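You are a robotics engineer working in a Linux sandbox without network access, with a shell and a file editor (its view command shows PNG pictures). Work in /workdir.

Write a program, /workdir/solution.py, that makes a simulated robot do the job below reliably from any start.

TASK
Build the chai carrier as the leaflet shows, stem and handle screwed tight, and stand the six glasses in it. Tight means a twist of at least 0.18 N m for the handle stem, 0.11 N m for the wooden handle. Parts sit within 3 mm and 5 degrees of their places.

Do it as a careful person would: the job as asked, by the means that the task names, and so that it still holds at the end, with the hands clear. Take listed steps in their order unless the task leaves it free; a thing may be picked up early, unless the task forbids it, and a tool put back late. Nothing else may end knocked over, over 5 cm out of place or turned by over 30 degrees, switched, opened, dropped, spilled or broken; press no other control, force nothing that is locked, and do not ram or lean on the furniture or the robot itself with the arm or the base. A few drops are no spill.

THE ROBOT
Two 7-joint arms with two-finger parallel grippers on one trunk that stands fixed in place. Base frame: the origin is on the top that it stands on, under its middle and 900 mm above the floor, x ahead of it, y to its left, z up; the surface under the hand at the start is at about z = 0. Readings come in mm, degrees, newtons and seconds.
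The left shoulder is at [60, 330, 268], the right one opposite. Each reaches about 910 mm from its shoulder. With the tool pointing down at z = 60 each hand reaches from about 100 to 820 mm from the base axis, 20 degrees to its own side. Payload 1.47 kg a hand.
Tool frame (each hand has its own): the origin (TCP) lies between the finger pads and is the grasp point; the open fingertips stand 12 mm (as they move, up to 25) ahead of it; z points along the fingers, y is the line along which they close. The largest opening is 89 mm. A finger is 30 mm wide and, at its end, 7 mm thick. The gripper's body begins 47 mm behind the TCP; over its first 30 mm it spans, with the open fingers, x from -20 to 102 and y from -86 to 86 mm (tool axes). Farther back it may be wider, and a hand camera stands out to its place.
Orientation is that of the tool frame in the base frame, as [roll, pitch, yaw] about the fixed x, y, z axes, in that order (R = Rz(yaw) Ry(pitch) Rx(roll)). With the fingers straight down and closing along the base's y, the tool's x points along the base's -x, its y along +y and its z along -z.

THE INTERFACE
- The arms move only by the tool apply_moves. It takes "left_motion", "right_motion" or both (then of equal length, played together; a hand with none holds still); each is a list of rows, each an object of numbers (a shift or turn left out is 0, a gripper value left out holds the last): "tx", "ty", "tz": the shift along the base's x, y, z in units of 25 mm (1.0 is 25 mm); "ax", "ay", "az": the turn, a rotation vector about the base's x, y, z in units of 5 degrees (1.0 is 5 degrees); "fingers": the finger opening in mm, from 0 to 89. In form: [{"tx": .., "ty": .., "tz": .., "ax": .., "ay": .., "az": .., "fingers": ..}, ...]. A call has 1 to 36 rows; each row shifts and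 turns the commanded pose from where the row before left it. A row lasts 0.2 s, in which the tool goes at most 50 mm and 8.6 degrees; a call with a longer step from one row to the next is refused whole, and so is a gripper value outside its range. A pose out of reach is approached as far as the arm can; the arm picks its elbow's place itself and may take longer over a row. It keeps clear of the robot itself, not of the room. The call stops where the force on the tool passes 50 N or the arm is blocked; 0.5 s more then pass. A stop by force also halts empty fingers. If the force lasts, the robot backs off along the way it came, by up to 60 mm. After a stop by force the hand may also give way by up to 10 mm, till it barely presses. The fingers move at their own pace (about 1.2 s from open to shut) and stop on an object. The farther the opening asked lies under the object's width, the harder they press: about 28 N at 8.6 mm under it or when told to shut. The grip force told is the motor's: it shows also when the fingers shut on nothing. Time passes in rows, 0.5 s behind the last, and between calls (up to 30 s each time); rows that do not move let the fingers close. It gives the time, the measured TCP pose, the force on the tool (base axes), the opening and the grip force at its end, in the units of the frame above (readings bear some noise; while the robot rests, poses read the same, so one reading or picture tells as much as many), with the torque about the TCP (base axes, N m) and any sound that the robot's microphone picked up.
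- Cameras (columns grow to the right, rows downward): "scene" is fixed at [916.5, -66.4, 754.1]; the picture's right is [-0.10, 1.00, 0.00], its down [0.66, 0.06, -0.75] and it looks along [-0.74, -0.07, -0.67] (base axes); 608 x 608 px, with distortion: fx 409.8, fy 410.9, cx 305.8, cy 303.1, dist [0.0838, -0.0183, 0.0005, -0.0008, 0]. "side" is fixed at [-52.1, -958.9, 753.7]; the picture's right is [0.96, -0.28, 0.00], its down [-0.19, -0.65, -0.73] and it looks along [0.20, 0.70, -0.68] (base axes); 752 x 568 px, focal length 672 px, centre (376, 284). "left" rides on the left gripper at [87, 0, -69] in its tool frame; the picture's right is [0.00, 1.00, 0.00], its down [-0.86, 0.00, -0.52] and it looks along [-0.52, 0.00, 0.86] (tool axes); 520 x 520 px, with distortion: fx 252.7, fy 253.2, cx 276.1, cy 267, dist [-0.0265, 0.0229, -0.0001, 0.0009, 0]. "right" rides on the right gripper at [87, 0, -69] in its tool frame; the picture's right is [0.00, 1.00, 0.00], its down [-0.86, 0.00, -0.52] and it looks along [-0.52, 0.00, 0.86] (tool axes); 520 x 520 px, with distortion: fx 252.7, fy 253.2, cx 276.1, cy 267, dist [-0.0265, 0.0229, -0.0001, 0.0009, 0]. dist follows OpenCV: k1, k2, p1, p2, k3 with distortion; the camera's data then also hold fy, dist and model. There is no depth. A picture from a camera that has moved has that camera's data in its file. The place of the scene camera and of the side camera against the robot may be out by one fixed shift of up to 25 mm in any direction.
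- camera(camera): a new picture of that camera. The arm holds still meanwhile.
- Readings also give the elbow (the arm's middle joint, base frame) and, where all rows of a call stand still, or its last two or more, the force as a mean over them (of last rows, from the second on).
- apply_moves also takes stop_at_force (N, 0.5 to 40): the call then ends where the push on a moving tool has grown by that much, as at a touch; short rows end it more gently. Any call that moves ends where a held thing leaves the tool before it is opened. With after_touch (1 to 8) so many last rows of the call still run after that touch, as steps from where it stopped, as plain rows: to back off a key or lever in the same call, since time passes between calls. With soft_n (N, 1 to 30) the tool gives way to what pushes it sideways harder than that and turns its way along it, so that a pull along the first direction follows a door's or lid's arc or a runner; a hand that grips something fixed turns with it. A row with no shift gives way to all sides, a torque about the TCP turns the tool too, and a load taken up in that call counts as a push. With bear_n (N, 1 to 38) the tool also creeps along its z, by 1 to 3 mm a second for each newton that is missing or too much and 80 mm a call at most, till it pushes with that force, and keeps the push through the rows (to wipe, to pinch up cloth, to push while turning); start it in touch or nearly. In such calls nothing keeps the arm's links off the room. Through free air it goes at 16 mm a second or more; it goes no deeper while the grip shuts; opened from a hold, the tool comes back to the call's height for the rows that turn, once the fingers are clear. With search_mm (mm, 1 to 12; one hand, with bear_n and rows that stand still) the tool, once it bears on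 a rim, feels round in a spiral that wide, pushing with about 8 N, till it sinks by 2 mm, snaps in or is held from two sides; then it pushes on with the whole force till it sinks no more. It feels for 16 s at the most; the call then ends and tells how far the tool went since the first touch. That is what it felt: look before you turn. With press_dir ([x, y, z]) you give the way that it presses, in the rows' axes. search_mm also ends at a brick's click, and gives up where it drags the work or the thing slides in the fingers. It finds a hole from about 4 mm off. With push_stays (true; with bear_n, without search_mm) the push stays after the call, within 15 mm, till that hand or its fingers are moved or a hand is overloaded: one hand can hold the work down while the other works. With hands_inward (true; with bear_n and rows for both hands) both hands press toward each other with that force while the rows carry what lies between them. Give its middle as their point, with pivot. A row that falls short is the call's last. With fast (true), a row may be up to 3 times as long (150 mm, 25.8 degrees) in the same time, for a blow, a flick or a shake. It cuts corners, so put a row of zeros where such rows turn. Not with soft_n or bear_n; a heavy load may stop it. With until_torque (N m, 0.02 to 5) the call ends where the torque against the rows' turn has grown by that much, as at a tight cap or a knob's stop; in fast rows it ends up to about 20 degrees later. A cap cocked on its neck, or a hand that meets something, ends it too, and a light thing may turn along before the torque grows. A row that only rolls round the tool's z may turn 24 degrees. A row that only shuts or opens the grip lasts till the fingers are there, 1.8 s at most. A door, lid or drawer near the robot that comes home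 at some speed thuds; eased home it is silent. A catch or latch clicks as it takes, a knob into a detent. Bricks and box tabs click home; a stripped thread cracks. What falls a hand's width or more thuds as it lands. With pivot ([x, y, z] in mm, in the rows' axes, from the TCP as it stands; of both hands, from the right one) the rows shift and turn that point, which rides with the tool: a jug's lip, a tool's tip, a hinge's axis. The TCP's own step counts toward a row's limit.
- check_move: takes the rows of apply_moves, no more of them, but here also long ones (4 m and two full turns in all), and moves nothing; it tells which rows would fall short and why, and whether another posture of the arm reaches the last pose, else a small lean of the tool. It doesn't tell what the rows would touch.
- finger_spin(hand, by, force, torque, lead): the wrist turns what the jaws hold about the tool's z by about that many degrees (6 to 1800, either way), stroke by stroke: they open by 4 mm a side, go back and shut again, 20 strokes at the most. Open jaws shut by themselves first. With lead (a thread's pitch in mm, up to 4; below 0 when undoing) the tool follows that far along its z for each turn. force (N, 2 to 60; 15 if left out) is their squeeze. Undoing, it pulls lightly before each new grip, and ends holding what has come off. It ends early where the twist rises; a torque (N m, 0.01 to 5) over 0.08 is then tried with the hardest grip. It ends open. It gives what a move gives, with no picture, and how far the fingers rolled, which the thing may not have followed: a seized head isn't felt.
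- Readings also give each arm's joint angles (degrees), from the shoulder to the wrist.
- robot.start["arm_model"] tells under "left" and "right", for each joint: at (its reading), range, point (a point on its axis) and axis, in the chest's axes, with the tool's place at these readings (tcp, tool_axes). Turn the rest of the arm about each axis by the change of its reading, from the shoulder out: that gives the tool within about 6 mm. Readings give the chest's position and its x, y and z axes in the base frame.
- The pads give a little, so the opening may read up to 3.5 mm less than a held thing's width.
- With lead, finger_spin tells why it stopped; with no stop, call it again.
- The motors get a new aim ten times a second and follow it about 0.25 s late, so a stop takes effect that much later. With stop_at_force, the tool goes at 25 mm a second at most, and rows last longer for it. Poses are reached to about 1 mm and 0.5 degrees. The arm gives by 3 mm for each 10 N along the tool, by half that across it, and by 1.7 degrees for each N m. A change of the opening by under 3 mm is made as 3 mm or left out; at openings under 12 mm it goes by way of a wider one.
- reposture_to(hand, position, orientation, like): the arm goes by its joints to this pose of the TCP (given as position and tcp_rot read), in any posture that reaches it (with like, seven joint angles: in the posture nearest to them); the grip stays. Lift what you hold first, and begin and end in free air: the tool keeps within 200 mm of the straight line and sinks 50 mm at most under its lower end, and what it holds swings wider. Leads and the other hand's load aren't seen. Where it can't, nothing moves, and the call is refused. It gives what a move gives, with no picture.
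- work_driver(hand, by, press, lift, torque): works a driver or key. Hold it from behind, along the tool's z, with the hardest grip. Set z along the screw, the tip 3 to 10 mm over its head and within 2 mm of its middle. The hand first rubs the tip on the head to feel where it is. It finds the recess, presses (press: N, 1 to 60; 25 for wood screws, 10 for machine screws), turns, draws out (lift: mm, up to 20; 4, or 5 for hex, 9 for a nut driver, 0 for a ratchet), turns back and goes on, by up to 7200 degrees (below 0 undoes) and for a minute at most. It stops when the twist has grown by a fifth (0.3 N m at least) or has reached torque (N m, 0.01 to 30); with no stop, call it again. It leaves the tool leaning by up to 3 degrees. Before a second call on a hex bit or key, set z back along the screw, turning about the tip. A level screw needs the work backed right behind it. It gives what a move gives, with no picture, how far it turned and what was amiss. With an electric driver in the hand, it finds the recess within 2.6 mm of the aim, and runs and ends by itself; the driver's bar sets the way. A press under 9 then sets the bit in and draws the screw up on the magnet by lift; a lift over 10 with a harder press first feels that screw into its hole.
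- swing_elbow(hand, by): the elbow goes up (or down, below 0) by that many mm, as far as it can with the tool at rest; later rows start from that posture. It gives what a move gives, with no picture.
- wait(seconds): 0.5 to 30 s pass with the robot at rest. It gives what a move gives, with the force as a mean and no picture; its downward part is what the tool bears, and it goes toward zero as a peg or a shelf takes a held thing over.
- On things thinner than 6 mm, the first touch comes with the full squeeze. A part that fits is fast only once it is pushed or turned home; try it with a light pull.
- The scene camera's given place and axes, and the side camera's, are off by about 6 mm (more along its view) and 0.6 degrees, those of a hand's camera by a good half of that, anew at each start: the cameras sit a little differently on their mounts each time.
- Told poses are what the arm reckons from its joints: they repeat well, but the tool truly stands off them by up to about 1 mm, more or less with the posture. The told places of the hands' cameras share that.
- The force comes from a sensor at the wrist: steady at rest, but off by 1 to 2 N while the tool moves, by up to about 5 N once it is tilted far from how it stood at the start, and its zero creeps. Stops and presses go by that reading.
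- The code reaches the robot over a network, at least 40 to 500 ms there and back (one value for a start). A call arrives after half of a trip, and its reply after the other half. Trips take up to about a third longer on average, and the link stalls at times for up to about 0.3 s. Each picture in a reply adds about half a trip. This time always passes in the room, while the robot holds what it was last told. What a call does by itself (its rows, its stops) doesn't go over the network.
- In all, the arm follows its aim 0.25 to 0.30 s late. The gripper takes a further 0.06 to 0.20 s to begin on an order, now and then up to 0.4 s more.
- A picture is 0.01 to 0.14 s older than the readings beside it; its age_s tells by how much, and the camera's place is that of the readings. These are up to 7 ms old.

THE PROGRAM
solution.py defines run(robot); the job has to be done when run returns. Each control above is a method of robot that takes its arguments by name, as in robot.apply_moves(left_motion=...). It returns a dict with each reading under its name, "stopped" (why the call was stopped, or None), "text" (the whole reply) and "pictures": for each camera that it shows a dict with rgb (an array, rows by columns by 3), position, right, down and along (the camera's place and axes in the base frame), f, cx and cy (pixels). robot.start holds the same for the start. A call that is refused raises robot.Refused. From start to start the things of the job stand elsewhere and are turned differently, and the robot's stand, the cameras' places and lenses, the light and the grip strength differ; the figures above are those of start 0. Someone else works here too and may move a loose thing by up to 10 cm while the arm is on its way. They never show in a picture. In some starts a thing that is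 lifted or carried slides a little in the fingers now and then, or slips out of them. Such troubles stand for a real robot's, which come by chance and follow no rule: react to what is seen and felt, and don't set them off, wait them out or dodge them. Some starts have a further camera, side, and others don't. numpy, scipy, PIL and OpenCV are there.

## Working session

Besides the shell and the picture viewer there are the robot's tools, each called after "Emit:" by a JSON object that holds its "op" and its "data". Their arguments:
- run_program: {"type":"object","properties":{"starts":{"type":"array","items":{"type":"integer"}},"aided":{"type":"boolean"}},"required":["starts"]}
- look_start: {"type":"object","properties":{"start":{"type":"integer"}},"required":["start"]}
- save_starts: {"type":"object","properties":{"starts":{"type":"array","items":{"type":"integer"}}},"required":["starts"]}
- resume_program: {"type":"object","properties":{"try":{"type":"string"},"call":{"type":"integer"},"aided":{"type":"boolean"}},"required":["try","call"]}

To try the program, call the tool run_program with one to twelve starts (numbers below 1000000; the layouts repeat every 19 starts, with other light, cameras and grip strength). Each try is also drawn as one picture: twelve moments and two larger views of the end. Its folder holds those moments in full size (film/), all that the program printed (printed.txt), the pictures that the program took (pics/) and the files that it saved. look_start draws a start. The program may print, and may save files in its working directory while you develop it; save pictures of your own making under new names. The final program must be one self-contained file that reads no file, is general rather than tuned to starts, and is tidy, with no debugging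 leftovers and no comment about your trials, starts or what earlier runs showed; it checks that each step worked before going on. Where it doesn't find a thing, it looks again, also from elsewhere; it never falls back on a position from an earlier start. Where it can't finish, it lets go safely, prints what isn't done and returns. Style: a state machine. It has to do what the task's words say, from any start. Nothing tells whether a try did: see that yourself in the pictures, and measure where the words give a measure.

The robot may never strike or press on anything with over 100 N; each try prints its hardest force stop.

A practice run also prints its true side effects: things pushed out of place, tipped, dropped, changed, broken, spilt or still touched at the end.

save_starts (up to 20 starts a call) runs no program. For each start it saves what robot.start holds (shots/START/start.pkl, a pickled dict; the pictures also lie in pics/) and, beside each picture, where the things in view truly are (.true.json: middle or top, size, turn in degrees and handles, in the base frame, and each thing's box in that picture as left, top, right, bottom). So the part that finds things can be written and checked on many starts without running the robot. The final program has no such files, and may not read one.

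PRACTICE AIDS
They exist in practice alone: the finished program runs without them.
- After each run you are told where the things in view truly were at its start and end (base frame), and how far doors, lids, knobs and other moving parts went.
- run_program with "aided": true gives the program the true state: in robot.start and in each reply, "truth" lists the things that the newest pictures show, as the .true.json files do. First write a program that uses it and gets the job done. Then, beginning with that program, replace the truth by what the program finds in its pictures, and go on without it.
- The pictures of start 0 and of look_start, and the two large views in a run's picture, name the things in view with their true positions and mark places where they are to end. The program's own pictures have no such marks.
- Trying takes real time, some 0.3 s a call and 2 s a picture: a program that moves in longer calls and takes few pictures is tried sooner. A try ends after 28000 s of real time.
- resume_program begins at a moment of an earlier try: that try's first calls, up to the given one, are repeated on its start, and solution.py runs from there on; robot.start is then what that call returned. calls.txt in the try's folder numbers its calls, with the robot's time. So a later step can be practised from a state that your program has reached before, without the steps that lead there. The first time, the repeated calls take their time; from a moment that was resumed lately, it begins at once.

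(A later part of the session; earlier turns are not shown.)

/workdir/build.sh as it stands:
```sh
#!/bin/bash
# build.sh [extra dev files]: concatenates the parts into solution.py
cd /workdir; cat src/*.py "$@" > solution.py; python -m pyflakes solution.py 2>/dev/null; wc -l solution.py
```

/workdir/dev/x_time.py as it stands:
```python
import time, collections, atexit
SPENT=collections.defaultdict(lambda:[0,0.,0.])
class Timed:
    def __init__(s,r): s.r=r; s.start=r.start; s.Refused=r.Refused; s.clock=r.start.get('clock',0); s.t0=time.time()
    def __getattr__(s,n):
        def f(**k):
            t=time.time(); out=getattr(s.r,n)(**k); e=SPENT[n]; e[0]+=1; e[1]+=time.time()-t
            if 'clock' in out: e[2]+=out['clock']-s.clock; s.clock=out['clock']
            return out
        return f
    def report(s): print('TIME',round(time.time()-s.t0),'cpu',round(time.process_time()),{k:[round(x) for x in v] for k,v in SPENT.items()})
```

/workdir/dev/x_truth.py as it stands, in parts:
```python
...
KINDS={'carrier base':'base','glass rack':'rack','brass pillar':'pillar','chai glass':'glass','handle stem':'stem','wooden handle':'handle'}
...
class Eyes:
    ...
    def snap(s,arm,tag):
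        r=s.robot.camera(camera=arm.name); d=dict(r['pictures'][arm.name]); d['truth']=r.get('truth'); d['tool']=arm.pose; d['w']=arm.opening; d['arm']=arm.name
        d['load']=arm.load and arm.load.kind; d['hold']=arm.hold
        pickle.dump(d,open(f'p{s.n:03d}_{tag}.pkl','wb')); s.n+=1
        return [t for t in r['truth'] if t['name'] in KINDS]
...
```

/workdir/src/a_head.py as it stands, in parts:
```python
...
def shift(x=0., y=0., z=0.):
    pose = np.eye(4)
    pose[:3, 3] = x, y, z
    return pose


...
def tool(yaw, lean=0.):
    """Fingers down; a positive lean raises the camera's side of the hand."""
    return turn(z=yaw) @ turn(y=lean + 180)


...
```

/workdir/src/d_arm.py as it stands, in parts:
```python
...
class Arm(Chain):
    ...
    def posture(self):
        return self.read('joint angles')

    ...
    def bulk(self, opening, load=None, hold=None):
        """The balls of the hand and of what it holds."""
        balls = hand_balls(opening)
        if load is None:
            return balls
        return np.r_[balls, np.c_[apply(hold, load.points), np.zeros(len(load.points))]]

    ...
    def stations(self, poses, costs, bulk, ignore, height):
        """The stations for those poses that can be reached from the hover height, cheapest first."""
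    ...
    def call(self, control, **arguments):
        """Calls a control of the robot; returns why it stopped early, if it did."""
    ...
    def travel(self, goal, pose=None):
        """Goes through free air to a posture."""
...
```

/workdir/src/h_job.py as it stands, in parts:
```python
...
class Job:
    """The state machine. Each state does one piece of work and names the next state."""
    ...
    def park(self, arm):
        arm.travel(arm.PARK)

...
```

```bash
cd /workdir && ls runs/011_start8 runs/018_start8 runs/019_start8 runs/010_start1 | head -150; cat dev/sheet.py dev/cam.py dev/fit0.py; cat shots/8/pics/000_scene.true.json | head -c 1500
```

```text
runs/010_start1:
calls.txt
film
film.png
p000_survey.pkl
p001_survey.pkl
p002_survey.pkl
p003_survey.pkl
p004_survey.pkl
p005_survey.pkl
p006_at_base.pkl
p007_at_pillar.pkl
pics
printed.txt
solution.py

runs/011_start8:
calls.txt
film
film.png
p000_survey.pkl
p001_survey.pkl
p002_survey.pkl
p003_survey.pkl
p004_survey.pkl
p005_survey.pkl
p006_at_pillar.pkl
p007_hold_pillar.pkl
p008_at_pillar.pkl
p009_hold_pillar.pkl
p010_at_pillar.pkl
p011_hold_pillar.pkl
p012_at_pillar.pkl
p013_hold_pillar.pkl
p014_at_rack.pkl
p015_hold_rack.pkl
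pics
printed.txt
solution.py

runs/018_start8:
calls.txt
film
film.png
p100_at_glass.pkl
p101_hold_glass.pkl
p102_at_glass.pkl
p103_hold_glass.pkl
p104_at_glass.pkl
p105_hold_glass.pkl
p106_at_glass.pkl
p107_hold_glass.pkl
p108_at_glass.pkl
p109_hold_glass.pkl
p110_at_glass.pkl
p111_hold_glass.pkl
p112_at_handle.pkl
p113_hold_handle.pkl
pics
printed.txt
solution.py

runs/019_start8:
calls.txt
film
film.png
p100_at_handle.pkl
p101_hold_handle.pkl
pics
printed.txt
solution.py
import sys,glob,pickle,numpy as np,cv2
d=glob.glob(f'/workdir/runs/{sys.argv[1]}*')[0]; ims=[]
for n in sys.argv[2:]:
    im=pickle.load(open(f'{d}/{n}.pkl','rb'))['rgb']; im=(255*(im/255.)**.8).astype(np.uint8)
    im=cv2.resize(im,(int(im.shape[1]*500/im.shape[0]),500),interpolation=cv2.INTER_AREA)[:,:500].copy()
    cv2.putText(im,n,(5,20),0,.7,(255,255,0),2); ims.append(im)
while len(ims)%4: ims.append(np.zeros_like(ims[0]))
cv2.imwrite('/tmp/m.png',np.vstack([np.hstack(ims[i:i+4]) for i in range(0,len(ims),4)])[:,:,::-1])
import numpy as np, cv2, pickle
def K(p): return np.array([[p['f'],0,p['cx']],[0,p.get('fy',p['f']),p['cy']],[0,0,1.]])
def proj(p,X):
    X=np.asarray(X,float); sh=X.shape[:-1]
    Rc=np.array([p['right'],p['down'],p['along']],float)
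    c=(X.reshape(-1,3)-p['position'])@Rc.T
    x,y=c[:,0]/c[:,2],c[:,1]/c[:,2]
    k1,k2,p1,p2,k3=p.get('dist',np.zeros(5))
    r2=x*x+y*y; d=1+k1*r2+k2*r2*r2+k3*r2**3
    u=x*d+2*p1*x*y+p2*(r2+2*x*x); v=y*d+p1*(r2+2*y*y)+2*p2*x*y
    return np.stack([p['f']*u+p['cx'],p.get('fy',p['f'])*v+p['cy']],-1).reshape(*sh,2)
def ortho(p,c,z,w,h,yaw=0,s=4):
    a=np.radians(yaw); u=np.array([np.cos(a),np.sin(a)]); v=np.array([-u[1],u[0]])
    i,j=np.meshgrid(np.arange(-w/2,w/2,1/s),np.arange(-h/2,h/2,1/s))
    xy=np.array(c)+i[...,None]*u+j[...,None]*v
    uv=proj(p,np.concatenate([xy,np.full(i.shape+(1,),z)],-1)).astype(np.float32)
    return cv2.remap(p['rgb'],uv[...,0],uv[...,1],cv2.INTER_CUBIC)
import sys; sys.path.insert(0,'dev')
from cam import *
from scipy.spatial.transform import Rotation as Rot
from scipy.optimize import least_squares
from scipy.ndimage import map_coordinates, gaussian_filter
np.set_printoptions(precision=2,suppress=True,linewidth=160)
def corr(p,d):
    Rc=np.array([p['right'],p['down'],p['along']],float)
    q=dict(p); q['position']=p['position']+d[:3]@Rc
    q['right'],q['down'],q['along']=Rot.from_rotvec(np.radians(d[3:6])).as_matrix()@Rc
    return q
def edges(img,uv,n,L,pol):
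    t=np.arange(-L-1,L+1.01,.25)
    P=uv[:,None]+t[None,:,None]*n[:,None]
    v=map_coordinates(img,[P[...,1],P[...,0]],order=1,mode='nearest')
    g=(v[:,:-4]-v[:,4:])*pol[:,None]; t=t[2:-2]
    k=g[:,1:-1].argmax(1)+1; i=np.arange(len(k))
    w=np.clip(g-0.5*g[i,k][:,None],0,None)*(abs(t[None]-t[k][:,None])<2)
    return (w*t).sum(1)/(w.sum(1)+1e-9),g[i,k]
th=np.linspace(0,2*np.pi,40,endpoint=False)
def model(x,g):
    a,b,r,h,hx,hy,rh,L,W=g
    P=[];N=[];pol=[]
    c=np.c_[np.cos(th),np.sin(th)]
    for i in(-1,0,1):
        for j in(-1,1): P.append(np.array([a*i,b*j])+r*c);N.append(c);pol+=[1]*40
    for i in(-1,1):
        for j in(-1,1): P.append(np.array([hx*i,hy*j])+rh*c[::2]);N.append(c[::2]);pol+=[-1]*20
    for sg in(-1,1):
        P.append(np.c_[np.linspace(-115,115,30),np.full(30,sg*W)]);N.append(np.tile([0,sg],(30,1)));pol+=[-1]*30
        P.append(np.c_[np.full(20,sg*L),np.linspace(-70,70,20)]);N.append(np.tile([sg,0],(20,1)));pol+=[-1]*20
    P=np.vstack(P);N=np.vstack(N)
    t=np.radians(x[2]);R=np.array([[np.cos(t),-np.sin(t)],[np.sin(t),np.cos(t)]])
    return np.c_[P@R.T+x[:2],np.full(len(P),h)],np.c_[N@R.T,np.zeros(len(P))],np.array(pol)
if __name__=='__main__':
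  ps=[pickle.load(open(f'runs/003_start3/{n}.pkl','rb')) for n in ['base0','base1','base2','base3','base4','base5','base6','hole','stud']]
  z=np.r_[np.zeros(6),274,0,-90,76,44,24,16,118,72,5,130,84]
  for it,L in enumerate([10,8,5,3,2,2]):
    obs=[]
    for p in ps:
        q=corr(p,z[:6]);P,N,pol=model(z[6:9],z[9:]);uv=proj(q,P)
        T=np.cross(N,[0,0,1]);tt=proj(q,P+.1*T)-uv;n=np.c_[tt[:,1],-tt[:,0]];n/=np.linalg.norm(n,axis=1)[:,None]
        n*=np.sign(((proj(q,P+.1*N)-uv)*n).sum(1))[:,None]
        img=gaussian_filter(p['rgb'][...,:2].mean(2),.6)
        d,s=edges(img,uv,n,L,pol)
        ok=(s>3)&(uv>8).all(1)&(uv[:,0]<512)&(uv[:,1]<315)
        ok[320:]&=((q['position']-P[320:])*N[320:]).sum(1)<0
        if it<3: ok[240:320]=False
        obs.append((uv+d[:,None]*n,n,ok))
    def res(z,sp=False):
        P,N,_=model(z[6:9],z[9:])
        r=[(((proj(corr(p,z[:6]),P)-m)*n).sum(1))[ok] for p,(m,n,ok) in zip(ps,obs)]
        return r if sp else np.concatenate(r+[z[:3]*.01,(z[13:16]-[118,72,5])*.001])
    z=least_squares(res,z,loss='cauchy',f_scale=.4 if L<6 else 2).x
    print(z,[round(float(np.median(abs(r))),2) for r in res(z,True)])
  pickle.dump(z,open('/tmp/z.pkl','wb'))
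  P,N,pol=model(z[6:9],z[9:])
  for p,(m,n,ok) in zip(ps,obs):
    f=lambda x:(((proj(corr(p,z[:6]),model(x,z[9:])[0])-m)*n).sum(1))[ok]
    print(least_squares(f,z[6:9],loss='cauchy',f_scale=.4).x)
{"time_s": 0.0, "things": [{"name": "carrier base", "centre": [262.0, -197.0, 39.0], "size": [260.0, 168.0, 78.0], "yaw": -91.0, "tilt": 0, "foot_top_z": [0.0, 78.0], "box": [203, 275, 360, 374]}, {"name": "glass rack", "centre": [225.0, -536.0, 23.0], "size": [260.0, 168.0, 6.0], "yaw": -110.0, "tilt": 0, "foot_top_z": [20.0, 26.0], "box": [116, 218, 232, 291]}, {"name": "brass pillar", "centre": [429.0, -380.0, 36.0], "size": [14.0, 14.0, 60.0], "yaw": 90.0, "tilt": 0, "foot_top_z": [6.0, 66.0], "box": [141, 304, 153, 329]}, {"name": "brass pillar", "centre": [429.0, -420.0, 36.0], "size": [14.0, 14.0, 60.0], "yaw": 90.0, "tilt": 0, "foot_top_z": [6.0, 66.0], "box": [127, 296, 139, 321]}, {"name": "brass pillar", "centre": [429.0, -460.0, 36.0], "size": [14.0, 14.0, 60.0], "yaw": 90.0, "tilt": 0, "foot_top_z": [6.0, 66.0], "box": [113, 289, 125, 313]}, {"name": "brass pillar", "centre": [429.0, -500.0, 36.0], "size": [14.0, 14.0, 60.0], "yaw": 90.0, "tilt": 0, "foot_top_z": [6.0, 66.0], "box": [99, 282, 110, 297]}, {"name": "chai glass", "centre": [175.0, 13.0, 43.0], "size": [58.0, 57.0, 85.0], "yaw": -138.0, "tilt": 0, "foot_top_z": [0.0, 85.0], "box": [387, 294, 420, 347]}, {"name": "chai glass", "centre": [304.0, 78.0, 43.0], "size": [58.0, 57.0, 85.0], "yaw": -4.0, "tilt": 0, "foot_top_z": [0.0, 85.0], "box": [385, 347, 423, 406]}, {"name": "chai glass", "centre": [422.0, -223.0, 43.0], "size": [58.0, 57.0, 85.0], "yaw": -162.0, "tilt": 0, "foot_top_z": [0.0, 85.0], "b
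```

View /workdir/start0/pics/000_scene.png

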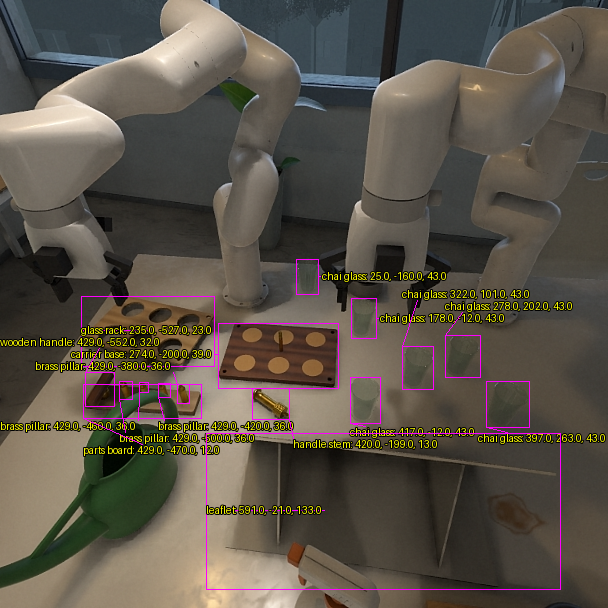

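```bash
cd /workdir && python dev/sheet.py 011_start8 p000_survey p001_survey p002_survey p003_survey p004_survey p005_survey p006_at_pillar p007_hold_pillar p008_at_pillar p009_hold_pillar p014_at_rack p015_hold_rack && cp /tmp/m.png /tmp/m1.png && python dev/sheet.py 018 p100_at_glass p101_hold_glass p102_at_glass p103_hold_glass p106_at_glass p107_hold_glass p108_at_glass p109_hold_glass p110_at_glass p111_hold_glass p112_at_handle p113_hold_handle && cp /tmp/m.png /tmp/m2.png
```

```text
(no output)
```

View /tmp/m1.png

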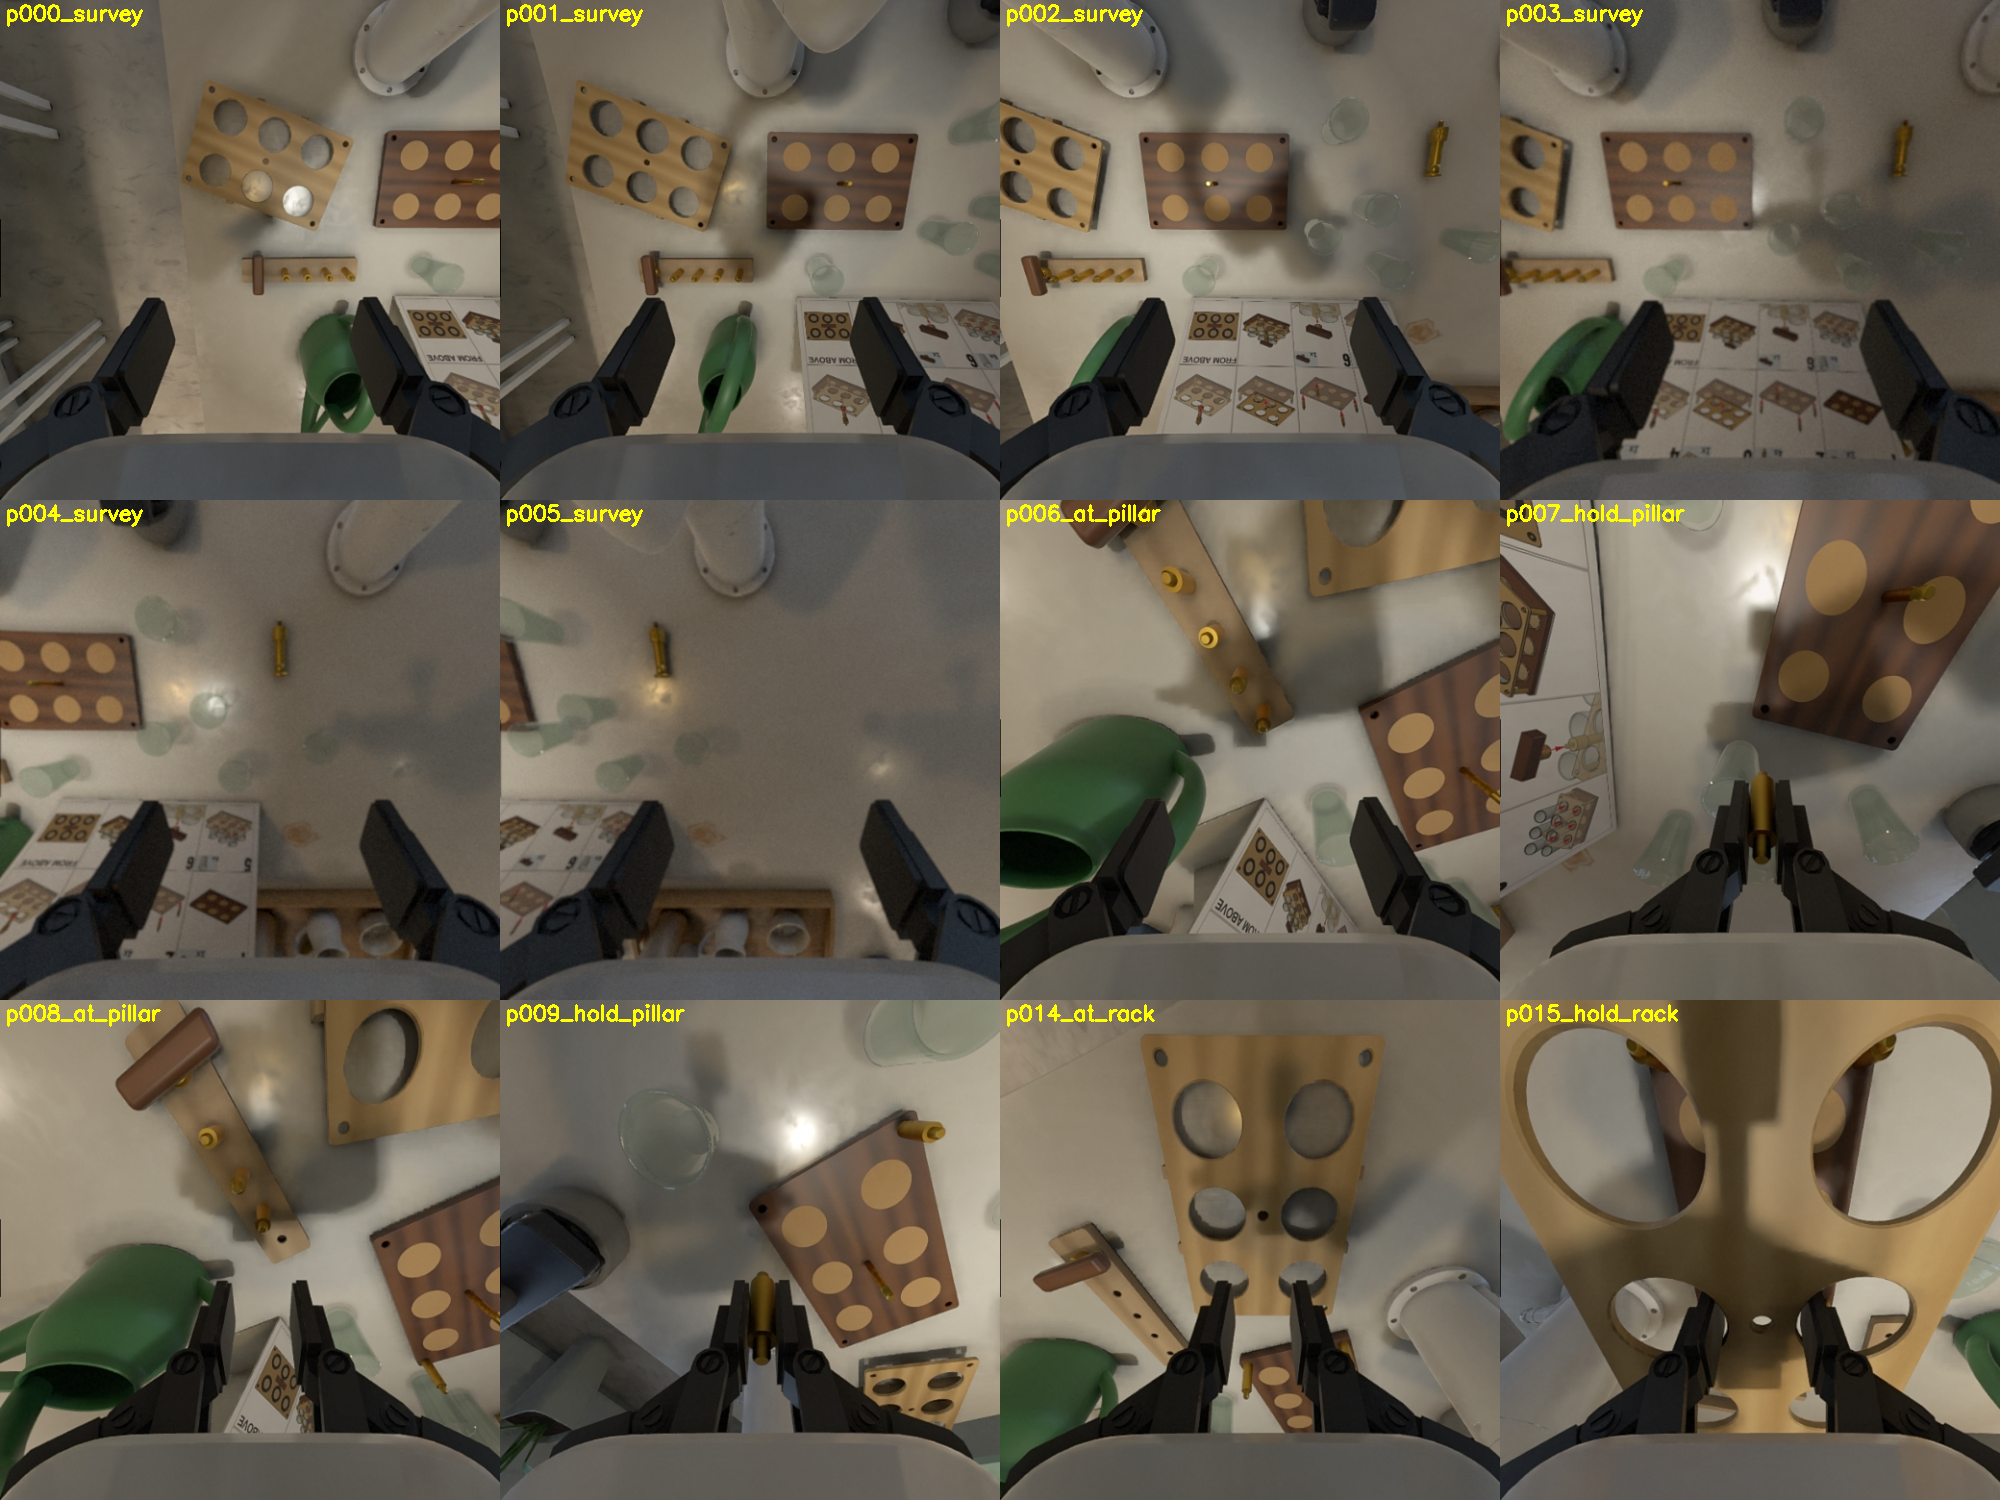

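View /tmp/m2.png

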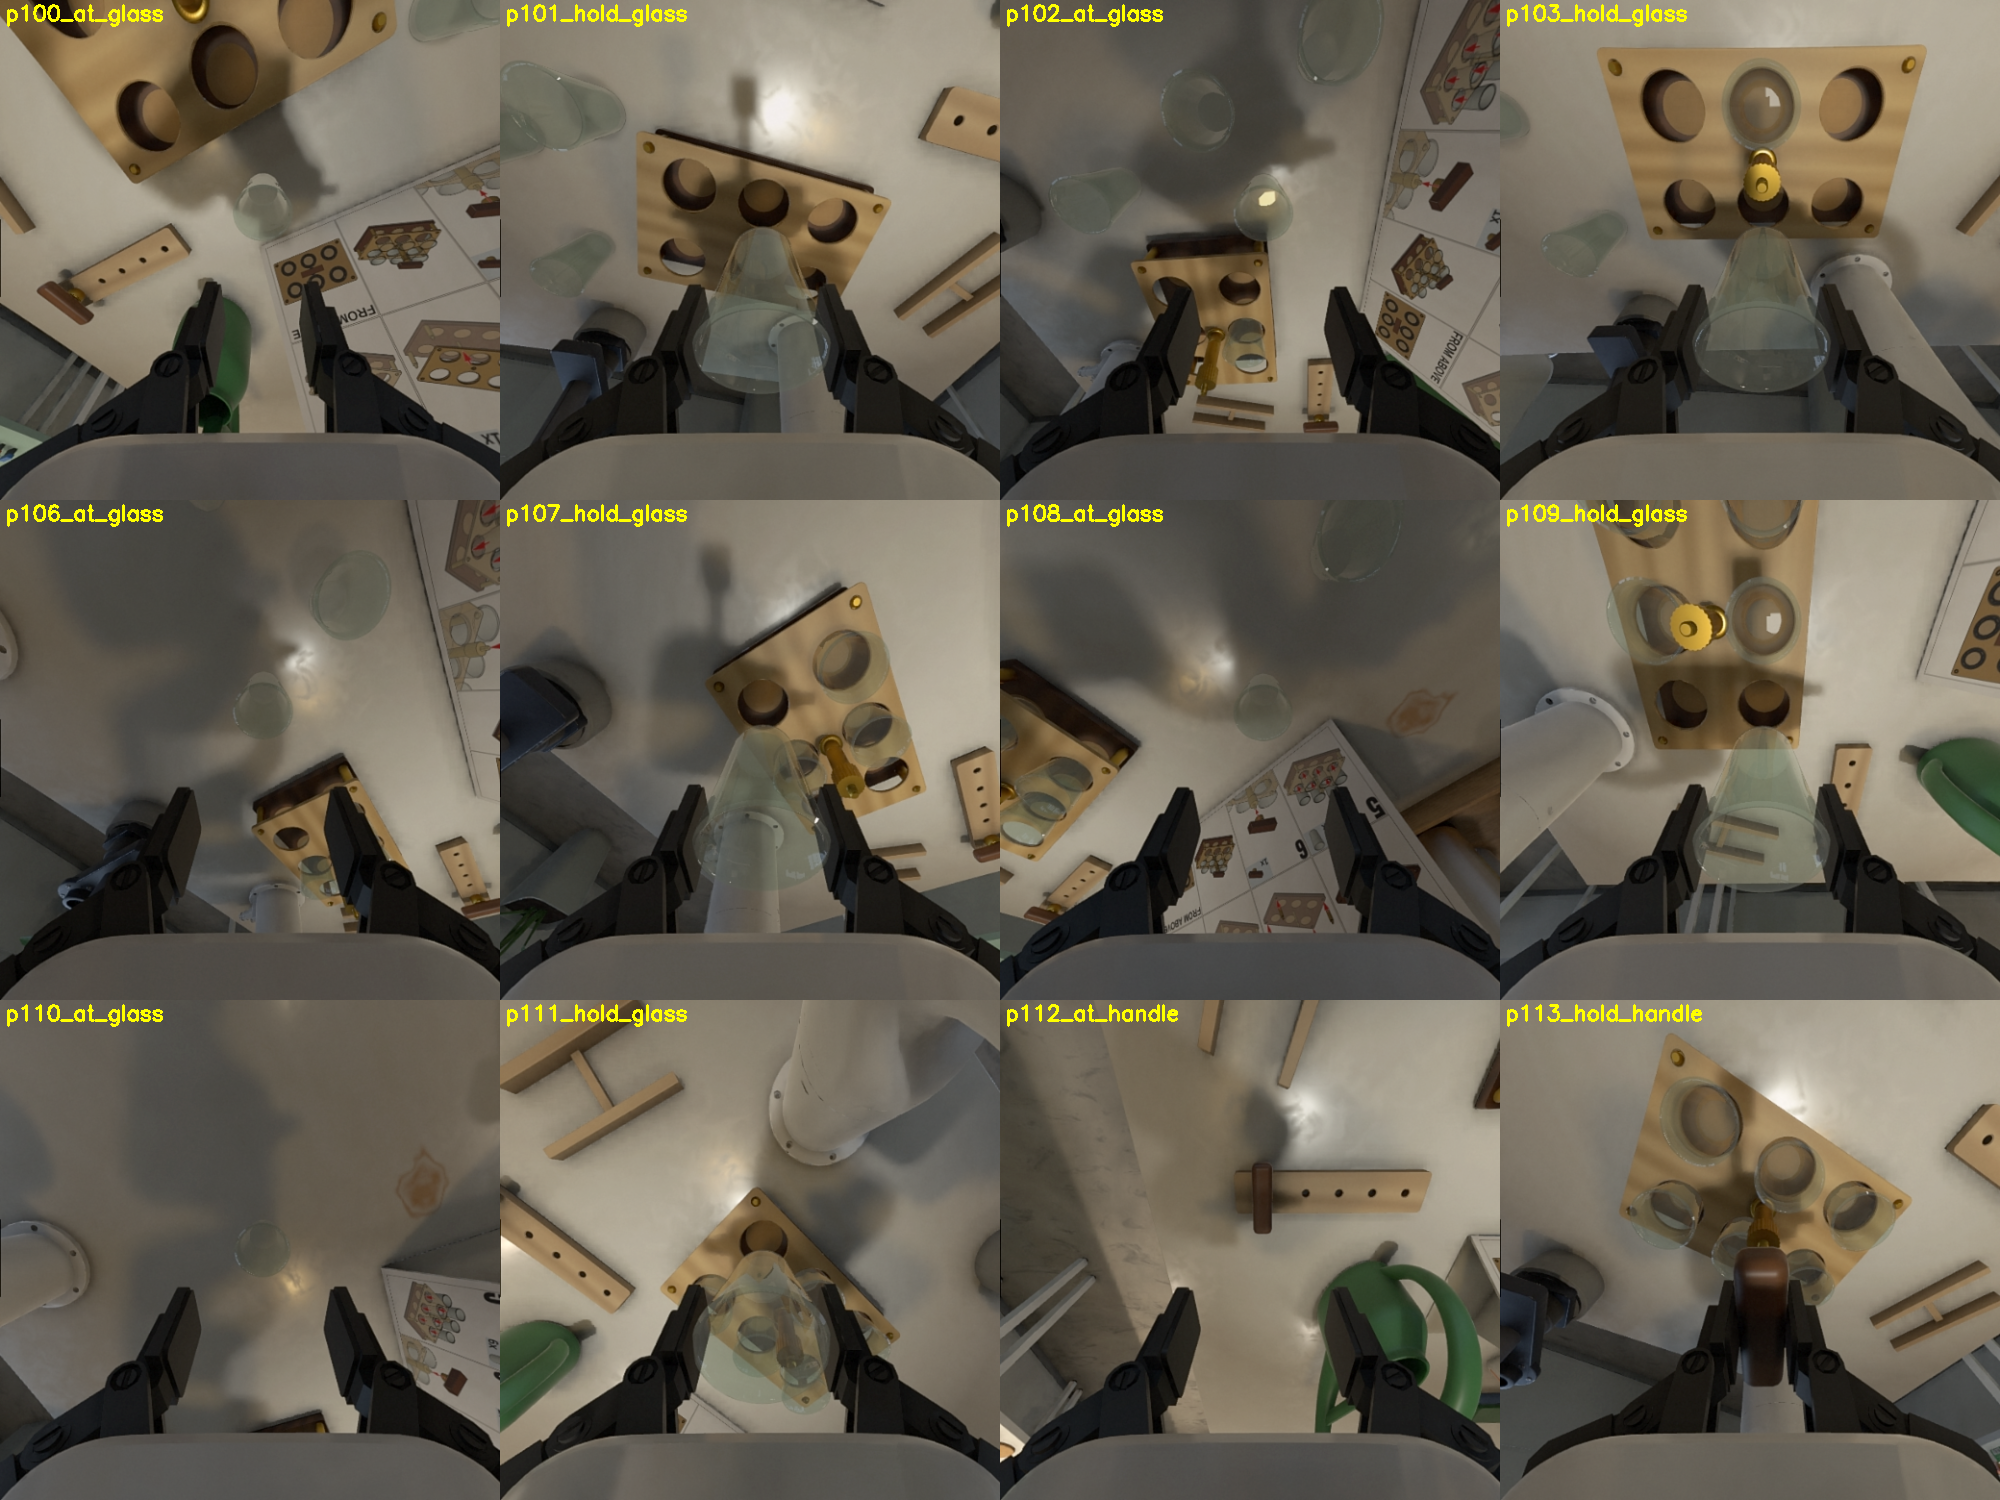

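```bash
cd /workdir && cat > dev/e14.py <<'EOF'
def run(robot):
    t0=time.time(); robot=Timed(robot); j=Job(robot); e=j.eyes; w=j.world; right,left=j.arms
    seen={}
    def views(arm,ys):
        for y in ys:
            poses=[shift(330,y,380)@tool(yaw,lean) for yaw,lean in((0,15),(180,22),(20,15),(-20,15))]
            st=arm.stations(poses,np.array([0,10,5,5]),arm.bulk(89),[],0)[0]
            arm.travel(st.posture,st.hover)
            for t in e.snap(arm,'survey'): seen[t['name'],tuple(t['centre'])]=t
    def calib(arm):
        b=[t for t in seen.values() if t['name']=='carrier base'][0]['centre']
        poses=[shift(np.clip(b[0],250,330),b[1],240)@tool(yaw) for yaw in range(0,360,15)]
        sts=arm.stations(poses,0,arm.bulk(89),[],0)
        st=min(sts,key=lambda s:s.cost+abs(s.posture[6]+120)*.3)
        arm.travel(st.posture,st.hover)
        for i in range(3):
            if i:
                arm.call('apply_moves',**{arm.name+'_motion':[{'az':-24/5}]*5}); arm.aim=arm.pose
            e.snap(arm,'calib'); print(arm.posture,arm.readings['clock'])
    def at(name,z):
        ts=[t for t in seen.values() if t['name']==name]
        if not ts: return
        c=min(ts,key=lambda t:abs(t['centre'][1]-(60 if name=='chai glass' else -440)))['centre']
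        poses=[shift(c[0],c[1],z)@tool(yaw) for yaw in range(0,360,15)]
        o=[(s.cost,i,s) for i,a in enumerate(j.arms) for s in a.stations(poses,0,a.bulk(89),[],0)[:1]]
        if not o: return
        _,i,s=min(o,key=lambda x:x[0]+20*x[1]); a=j.arms[i]; j.park(a.other); a.travel(s.posture,s.hover); e.snap(a,'at_'+KINDS[name])
    j.park(left); views(right,(-540,-330,-110)); calib(right)
    at('brass pillar',180)
    j.park(right); calib(left); views(left,(-40,170,380)); at('chai glass',235); at('handle stem',200)
    print('T0',t0%10000,time.time()%10000); robot.report()
EOF
./build.sh dev/x_truth.py dev/x_time.py dev/e14.py
```

```text
920 solution.py
```

Emit:
{"op": "run_program", "data": {"starts": [38,41,45,49,50,56], "aided": true}}

```text
start 38: the program ran to its end; ended at 79 s after 42 calls; force stops 0; side effects: none; picture: runs/020_start38/film.png
truly, at the start (base frame, mm): carrier base middle [274.0, -200.0, 39.0], turned -90.0 degrees; glass rack middle [235.0, -527.0, 23.0], turned -101.0 degrees; brass pillar middle [429.0, -380.0, 36.0], turned 90.0 degrees; brass pillar middle [429.0, -420.0, 36.0], turned 90.0 degrees; brass pillar middle [429.0, -460.0, 36.0], turned 90.0 degrees; brass pillar middle [429.0, -500.0, 36.0], turned 90.0 degrees; chai glass middle [25.0, -160.0, 43.0], turned -34.0 degrees; chai glass middle [417.0, -12.0, 43.0], turned 159.0 degrees; chai glass middle [178.0, -12.0, 43.0], turned -57.0 degrees; chai glass middle [397.0, 263.0, 43.0], turned 88.0 degrees; chai glass middle [278.0, 202.0, 43.0], turned 43.0 degrees; chai glass middle [322.0, 101.0, 43.0], turned -10.0 degrees; handle stem middle [420.0, -199.0, 13.0], turned 58.0 degrees; wooden handle middle [429.0, -552.0, 32.0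], turned 0.0 degrees; leaflet middle [591.0, -21.0, 133.0], turned -91.0 degrees; parts board middle [429.0, -470.0, 12.0], turned -90.0 degrees
truly, at the end (base frame, mm): carrier base middle [274.0, -200.0, 39.0], turned -90.0 degrees; glass rack middle [235.0, -527.0, 23.0], turned -101.0 degrees; brass pillar middle [429.0, -380.0, 36.0], turned 90.0 degrees; brass pillar middle [429.0, -420.0, 36.0], turned 90.0 degrees; brass pillar middle [429.0, -460.0, 36.0], turned 90.0 degrees; brass pillar middle [429.0, -500.0, 36.0], turned 90.0 degrees; chai glass middle [25.0, -160.0, 43.0], turned -34.0 degrees; chai glass middle [417.0, -12.0, 43.0], turned 159.0 degrees; chai glass middle [178.0, -12.0, 43.0], turned -57.0 degrees; chai glass middle [397.0, 263.0, 43.0], turned 88.0 degrees; chai glass middle [278.0, 202.0, 43.0], turned 43.0 degrees; chai glass middle [322.0, 101.0, 43.0], turned -10.0 degrees; handle stem middle [420.0, -199.0, 13.0], turned 58.0 degrees; wooden handle middle [429.0, -552.0, 32.0], turned 0.0 degrees; leaflet middle [591.0, -21.0, 133.0], turned -91.0 degrees; watering can middle [650.0, -420.0, 105.0], turned 160.0 degrees
truly, parts that move: spray bottle trigger turns from 0 (shut) to 20 (open) degrees: -0 at the start, -0 to -0 on the way, -0 at the end
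[  37.3  -46.7   -5.1  152.7   -3.6   73.9 -115.2] 20.9
[  5.9 -49.7  19.8 152.2  15.3  76.2 -14.5] 23.3
[-25.7 -64.4  39.4 149.8  35.1  88.9  83.3] 25.6
[  60.7   19.4    8.9   90.3   -3.3   70.5 -124.9] 37.1
[  22.8   86.9  120.8   83.9  -90.   121.  -175.2] 41.2
[  22.8   86.9  120.8   83.9  -90.   121.  -175.2] 42.7
T0 795.8050198554993 880.6697499752045
TIME 85 cpu 2 {'reposture_to': [24, 61, 68], 'camera': [14, 14, 0], 'apply_moves': [4, 8, 10]}

start 41: the program ran to its end; ended at 94 s after 45 calls; force stops 0; side effects: none; picture: runs/020_start41/film.png
truly, at the start (base frame, mm): carrier base middle [274.0, 0.0, 39.0], turned -90.0 degrees; glass rack middle [257.0, -343.0, 23.0], turned -103.0 degrees; brass pillar middle [429.0, -180.0, 36.0], turned 90.0 degrees; brass pillar middle [429.0, -220.0, 36.0], turned 90.0 degrees; brass pillar middle [429.0, -260.0, 36.0], turned 90.0 degrees; brass pillar middle [429.0, -300.0, 36.0], turned 90.0 degrees; chai glass middle [109.0, 136.0, 43.0], turned 46.0 degrees; chai glass middle [359.0, 395.0, 43.0], turned 49.0 degrees; chai glass middle [93.0, 28.0, 43.0], turned 76.0 degrees; chai glass middle [375.0, 275.0, 43.0], turned 59.0 degrees; chai glass middle [413.0, 126.0, 43.0], turned -18.0 degrees; chai glass middle [231.0, 224.0, 43.0], turned 129.0 degrees; handle stem middle [115.0, -67.0, 13.0], turned -134.0 degrees; wooden handle middle [429.0, -352.0, 32.0], turned 0.0 degrees; leaflet middle [596.0, 152.0, 133.0], turned -85.0 degrees; watering can middle [650.0, -220.0, 105.0], turned 160.0 degrees
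truly, at the end (base frame, mm): carrier base middle [274.0, 0.0, 39.0], turned -90.0 degrees; glass rack middle [257.0, -343.0, 23.0], turned -103.0 degrees; brass pillar middle [429.0, -180.0, 36.0], turned 90.0 degrees; brass pillar middle [429.0, -220.0, 36.0], turned 90.0 degrees; brass pillar middle [429.0, -260.0, 36.0], turned 90.0 degrees; brass pillar middle [429.0, -300.0, 36.0], turned 90.0 degrees; chai glass middle [109.0, 136.0, 43.0], turned 46.0 degrees; chai glass middle [359.0, 395.0, 43.0], turned 49.0 degrees; chai glass middle [93.0, 28.0, 43.0], turned 76.0 degrees; chai glass middle [375.0, 275.0, 43.0], turned 59.0 degrees; chai glass middle [413.0, 126.0, 43.0], turned -18.0 degrees; chai glass middle [231.0, 224.0, 43.0], turned 129.0 degrees; handle stem middle [115.0, -67.0, 13.0], turned -134.0 degrees; wooden handle middle [429.0, -352.0, 32.0], turned 0.0 degrees; plate rest middle [257.0, -343.0, 10.0], turned -103.0 degrees; parts board middle [429.0, -270.0, 12.0], turned -90.0 degrees
[  55.4  -14.8    1.4  130.4    0.5   64.6 -123.4] 29.1
[ 40.3 -15.7  15.4 130.5   4.7  64.6  -6.8] 31.8
[ 26.9 -17.2  27.5 130.6   8.6  64.9 109.8] 34.4
[  55.8  -15.     0.9  130.5    0.3   64.6 -123.5] 50.7
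[ 175.2 -102.1  -47.2  122.2  -76.2  132.2 -175.4] 54.4
[ 175.2 -101.9  -47.2  122.3  -76.1  132.1 -175.2] 56.2
T0 794.807436466217 894.9239180088043
TIME 100 cpu 2 {'reposture_to': [27, 75, 82], 'camera': [14, 16, 0], 'apply_moves': [4, 9, 11]}

start 45: the program ran to its end; ended at 71 s after 42 calls; force stops 0; side effects: none; picture: runs/020_start45/film.png
truly, at the start (base frame, mm): carrier base middle [304.0, -204.0, 39.0], turned -90.0 degrees; glass rack middle [253.0, -496.0, 23.0], turned -89.0 degrees; brass pillar middle [429.0, -380.0, 36.0], turned 90.0 degrees; brass pillar middle [429.0, -420.0, 36.0], turned 90.0 degrees; brass pillar middle [429.0, -460.0, 36.0], turned 90.0 degrees; brass pillar middle [429.0, -500.0, 36.0], turned 90.0 degrees; chai glass middle [376.0, 26.0, 43.0], turned 98.0 degrees; chai glass middle [116.0, -120.0, 43.0], turned -78.0 degrees; chai glass middle [126.0, -10.0, 43.0], turned 55.0 degrees; chai glass middle [249.0, 268.0, 43.0], turned 177.0 degrees; chai glass middle [332.0, 161.0, 43.0], turned -165.0 degrees; chai glass middle [257.0, 49.0, 43.0], turned 62.0 degrees; handle stem middle [21.0, -158.0, 13.0], turned 122.0 degrees; wooden handle middle [429.0, -552.0, 32.0], turned 0.0 degrees; leaflet middle [579.0, -73.0, 133.0], turned -82.0 degrees; watering can middle [650.0, -420.0, 105.0], turned 160.0 degrees
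truly, at the end (base frame, mm): carrier base middle [304.0, -204.0, 39.0], turned -90.0 degrees; glass rack middle [253.0, -496.0, 23.0], turned -89.0 degrees; brass pillar middle [429.0, -380.0, 36.0], turned 90.0 degrees; brass pillar middle [429.0, -420.0, 36.0], turned 90.0 degrees; brass pillar middle [429.0, -460.0, 36.0], turned 90.0 degrees; brass pillar middle [429.0, -500.0, 36.0], turned 90.0 degrees; chai glass middle [376.0, 26.0, 43.0], turned 98.0 degrees; chai glass middle [116.0, -120.0, 43.0], turned -78.0 degrees; chai glass middle [126.0, -10.0, 43.0], turned 55.0 degrees; chai glass middle [249.0, 268.0, 43.0], turned 177.0 degrees; chai glass middle [332.0, 161.0, 43.0], turned -165.0 degrees; chai glass middle [257.0, 49.0, 43.0], turned 62.0 degrees; handle stem middle [21.0, -158.0, 13.0], turned 122.0 degrees; wooden handle middle [429.0, -552.0, 32.0], turned 0.0 degrees
[  33.3  -40.5   -4.9  149.3   -3.4   71.3 -119.6] 20.5
[  3.9 -42.9  18.8 149.1  13.5  72.9 -16.1] 22.3
[-26.3 -55.7  40.  147.1  32.2  82.6  84.6] 24.1
[  61.8   22.8    4.5   85.    -1.7   72.4 -113.3] 34.2
[  21.    83.   116.5   79.5  -87.6  117.3 -175.3] 38.1
[  21.    83.   116.5   79.5  -87.6  117.3 -175.3] 39.1
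T0 796.2737920284271 877.0748410224915
TIME 81 cpu 2 {'reposture_to': [24, 60, 62], 'camera': [14, 12, 0], 'apply_moves': [4, 8, 8]}

start 49: the program ran to its end; ended at 84 s after 45 calls; force stops 0; side effects: none; picture: runs/020_start49/film.png
truly, at the start (base frame, mm): carrier base middle [262.0, -207.0, 39.0], turned -89.0 degrees; glass rack middle [236.0, -521.0, 23.0], turned -90.0 degrees; brass pillar middle [429.0, -380.0, 36.0], turned 90.0 degrees; brass pillar middle [429.0, -420.0, 36.0], turned 90.0 degrees; brass pillar middle [429.0, -460.0, 36.0], turned 90.0 degrees; brass pillar middle [429.0, -500.0, 36.0], turned 90.0 degrees; chai glass middle [100.0, 39.0, 43.0], turned 76.0 degrees; chai glass middle [404.0, -88.0, 43.0], turned -4.0 degrees; chai glass middle [279.0, 63.0, 43.0], turned 40.0 degrees; chai glass middle [414.0, 196.0, 43.0], turned -113.0 degrees; chai glass middle [381.0, 89.0, 43.0], turned 178.0 degrees; chai glass middle [248.0, 211.0, 43.0], turned 69.0 degrees; handle stem middle [122.0, 129.0, 13.0], turned -174.0 degrees; wooden handle middle [429.0, -552.0, 32.0], turned 0.0 degrees; leaflet middle [602.0, -66.0, 133.0], turned -88.0 degrees; plate rest middle [236.0, -521.0, 10.0], turned -90.0 degrees
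truly, at the end (base frame, mm): carrier base middle [262.0, -207.0, 39.0], turned -89.0 degrees; glass rack middle [236.0, -521.0, 23.0], turned -90.0 degrees; brass pillar middle [429.0, -380.0, 36.0], turned 90.0 degrees; brass pillar middle [429.0, -420.0, 36.0], turned 90.0 degrees; brass pillar middle [429.0, -460.0, 36.0], turned 90.0 degrees; brass pillar middle [429.0, -500.0, 36.0], turned 90.0 degrees; chai glass middle [100.0, 39.0, 43.0], turned 76.0 degrees; chai glass middle [404.0, -88.0, 43.0], turned -4.0 degrees; chai glass middle [279.0, 63.0, 43.0], turned 40.0 degrees; chai glass middle [414.0, 196.0, 43.0], turned -113.0 degrees; chai glass middle [381.0, 89.0, 43.0], turned 178.0 degrees; chai glass middle [248.0, 211.0, 43.0], turned 69.0 degrees; handle stem middle [122.0, 129.0, 13.0], turned -174.0 degrees; wooden handle middle [429.0, -552.0, 32.0], turned 0.0 degrees; plate rest middle [236.0, -521.0, 10.0], turned -90.0 degrees
truly, parts that move: spray bottle trigger turns from 0 (shut) to 20 (open) degrees: -0 at the start, -0 to -0 on the way, -0 at the end
[  37.2  -49.9   -4.6  154.1   -3.5   76.  -114.8] 21.0
[  4.7 -53.8  20.2 153.7  16.5  78.6 -15.9] 23.1
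[-27.8 -69.6  38.9 151.1  36.1  92.7  80.3] 25.3
[  61.8   20.2    9.2   89.1   -3.3   71.2 -123.5] 35.8
[  24.4   87.4  121.4   83.5  -91.1  121.4 -175.5] 38.6
[  24.7   87.2  121.3   83.4  -90.9  121.4 -175.3] 40.0
T0 816.9321734905243 905.4101498126984
TIME 88 cpu 2 {'reposture_to': [27, 67, 75], 'camera': [14, 13, 0], 'apply_moves': [4, 7, 9]}

start 50: the program ran to its end; ended at 67 s after 42 calls; force stops 0; side effects: none; picture: runs/020_start50/film.png
truly, at the start (base frame, mm): carrier base middle [274.0, -200.0, 39.0], turned -90.0 degrees; glass rack middle [268.0, -524.0, 23.0], turned -79.0 degrees; brass pillar middle [429.0, -380.0, 36.0], turned 90.0 degrees; brass pillar middle [429.0, -420.0, 36.0], turned 90.0 degrees; brass pillar middle [429.0, -460.0, 36.0], turned 90.0 degrees; brass pillar middle [429.0, -500.0, 36.0], turned 90.0 degrees; chai glass middle [313.0, 267.0, 43.0], turned -5.0 degrees; chai glass middle [80.0, -85.0, 43.0], turned -47.0 degrees; chai glass middle [224.0, 102.0, 43.0], turned -76.0 degrees; chai glass middle [422.0, -269.0, 43.0], turned 34.0 degrees; chai glass middle [355.0, 33.0, 43.0], turned -130.0 degrees; chai glass middle [141.0, 61.0, 43.0], turned -80.0 degrees; handle stem middle [148.0, -223.0, 13.0], turned -125.0 degrees; wooden handle middle [429.0, -552.0, 32.0], turned 0.0 degrees; leaflet middle [592.0, -50.0, 133.0], turned -89.0 degrees; parts board middle [429.0, -470.0, 12.0], turned -90.0 degrees
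truly, at the end (base frame, mm): carrier base middle [274.0, -200.0, 39.0], turned -90.0 degrees; glass rack middle [268.0, -524.0, 23.0], turned -79.0 degrees; brass pillar middle [429.0, -380.0, 36.0], turned 90.0 degrees; brass pillar middle [429.0, -420.0, 36.0], turned 90.0 degrees; brass pillar middle [429.0, -460.0, 36.0], turned 90.0 degrees; brass pillar middle [429.0, -500.0, 36.0], turned 90.0 degrees; chai glass middle [313.0, 267.0, 43.0], turned -5.0 degrees; chai glass middle [80.0, -85.0, 43.0], turned -47.0 degrees; chai glass middle [224.0, 102.0, 43.0], turned -76.0 degrees; chai glass middle [422.0, -269.0, 43.0], turned 34.0 degrees; chai glass middle [355.0, 33.0, 43.0], turned -130.0 degrees; chai glass middle [141.0, 61.0, 43.0], turned -80.0 degrees; handle stem middle [148.0, -223.0, 13.0], turned -125.0 degrees; wooden handle middle [429.0, -552.0, 32.0], turned 0.0 degrees; plate rest middle [268.0, -524.0, 10.0], turned -79.0 degrees; parts board middle [429.0, -470.0, 12.0], turned -90.0 degrees
truly, parts that move: spray bottle trigger turns from 0 (shut) to 20 (open) degrees: -0 at the start, -0 to -0 on the way, -0 at the end
[  37.3  -46.9   -4.8  152.9   -3.7   73.8 -114.7] 20.4
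[  5.9 -49.6  19.9 152.   15.3  76.4 -14.5] 22.2
[-25.4 -64.7  39.5 150.   35.   88.6  83.4] 24.0
[  60.1   19.5    9.5   89.9   -3.4   70.8 -124.9] 33.7
[  21.8   86.2  119.9   84.4  -88.8  119.9 -175.4] 36.6
[  22.    86.1  119.8   84.2  -88.8  119.9 -175.4] 37.6
T0 817.7110641002655 891.6321349143982
TIME 74 cpu 2 {'reposture_to': [24, 55, 59], 'camera': [14, 11, 0], 'apply_moves': [4, 7, 8]}

start 56: the program ran to its end; ended at 79 s after 44 calls; force stops 0; side effects: none; picture: runs/020_start56/film.png
truly, at the start (base frame, mm): carrier base middle [255.0, -117.0, 39.0], turned 169.0 degrees; glass rack middle [255.0, -385.0, 23.0], turned -77.0 degrees; brass pillar middle [429.0, -280.0, 36.0], turned 90.0 degrees; brass pillar middle [429.0, -320.0, 36.0], turned 90.0 degrees; brass pillar middle [429.0, -360.0, 36.0], turned 90.0 degrees; brass pillar middle [429.0, -400.0, 36.0], turned 90.0 degrees; chai glass middle [236.0, 109.0, 43.0], turned -179.0 degrees; chai glass middle [116.0, 50.0, 43.0], turned 38.0 degrees; chai glass middle [366.0, 122.0, 43.0], turned 179.0 degrees; chai glass middle [122.0, 215.0, 43.0], turned 45.0 degrees; chai glass middle [247.0, 285.0, 43.0], turned 82.0 degrees; chai glass middle [370.0, 221.0, 43.0], turned 111.0 degrees; handle stem middle [262.0, 189.0, 13.0], turned 146.0 degrees; wooden handle middle [429.0, -452.0, 32.0], turned 0.0 degrees; leaflet middle [580.0, 134.0, 133.0], turned -90.0 degrees; parts board middle [429.0, -370.0, 12.0], turned -90.0 degrees
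truly, at the end (base frame, mm): carrier base middle [255.0, -117.0, 39.0], turned 169.0 degrees; glass rack middle [255.0, -385.0, 23.0], turned -77.0 degrees; brass pillar middle [429.0, -280.0, 36.0], turned 90.0 degrees; brass pillar middle [429.0, -320.0, 36.0], turned 90.0 degrees; brass pillar middle [429.0, -360.0, 36.0], turned 90.0 degrees; brass pillar middle [429.0, -400.0, 36.0], turned 90.0 degrees; chai glass middle [236.0, 109.0, 43.0], turned -179.0 degrees; chai glass middle [116.0, 50.0, 43.0], turned 38.0 degrees; chai glass middle [366.0, 122.0, 43.0], turned 179.0 degrees; chai glass middle [122.0, 215.0, 43.0], turned 45.0 degrees; chai glass middle [247.0, 285.0, 43.0], turned 82.0 degrees; chai glass middle [370.0, 221.0, 43.0], turned 111.0 degrees; handle stem middle [262.0, 189.0, 13.0], turned 146.0 degrees; wooden handle middle [429.0, -452.0, 32.0], turned 0.0 degrees; leaflet middle [580.0, 134.0, 133.0], turned -90.0 degrees
[  52.   -37.1   -3.8  147.4   -2.3   69.9 -115.3] 24.0
[ 24.4 -39.5  19.  147.3  12.8  71.1  -9.7] 25.9
[ -4.9 -51.4  40.4 145.6  30.8  79.6  92.1] 27.8
[  55.9    3.1   10.7  111.2   -0.6   65.8 -113.1] 40.2
[  14.6   98.2  130.2  104.4  -88.4  130.9 -175.1] 44.9
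[  14.6   98.2  130.2  104.4  -88.4  130.9 -175.1] 46.0
T0 795.4538369178772 882.5764627456665
TIME 87 cpu 1 {'reposture_to': [26, 66, 69], 'camera': [14, 11, 0], 'apply_moves': [4, 9, 10]}
```

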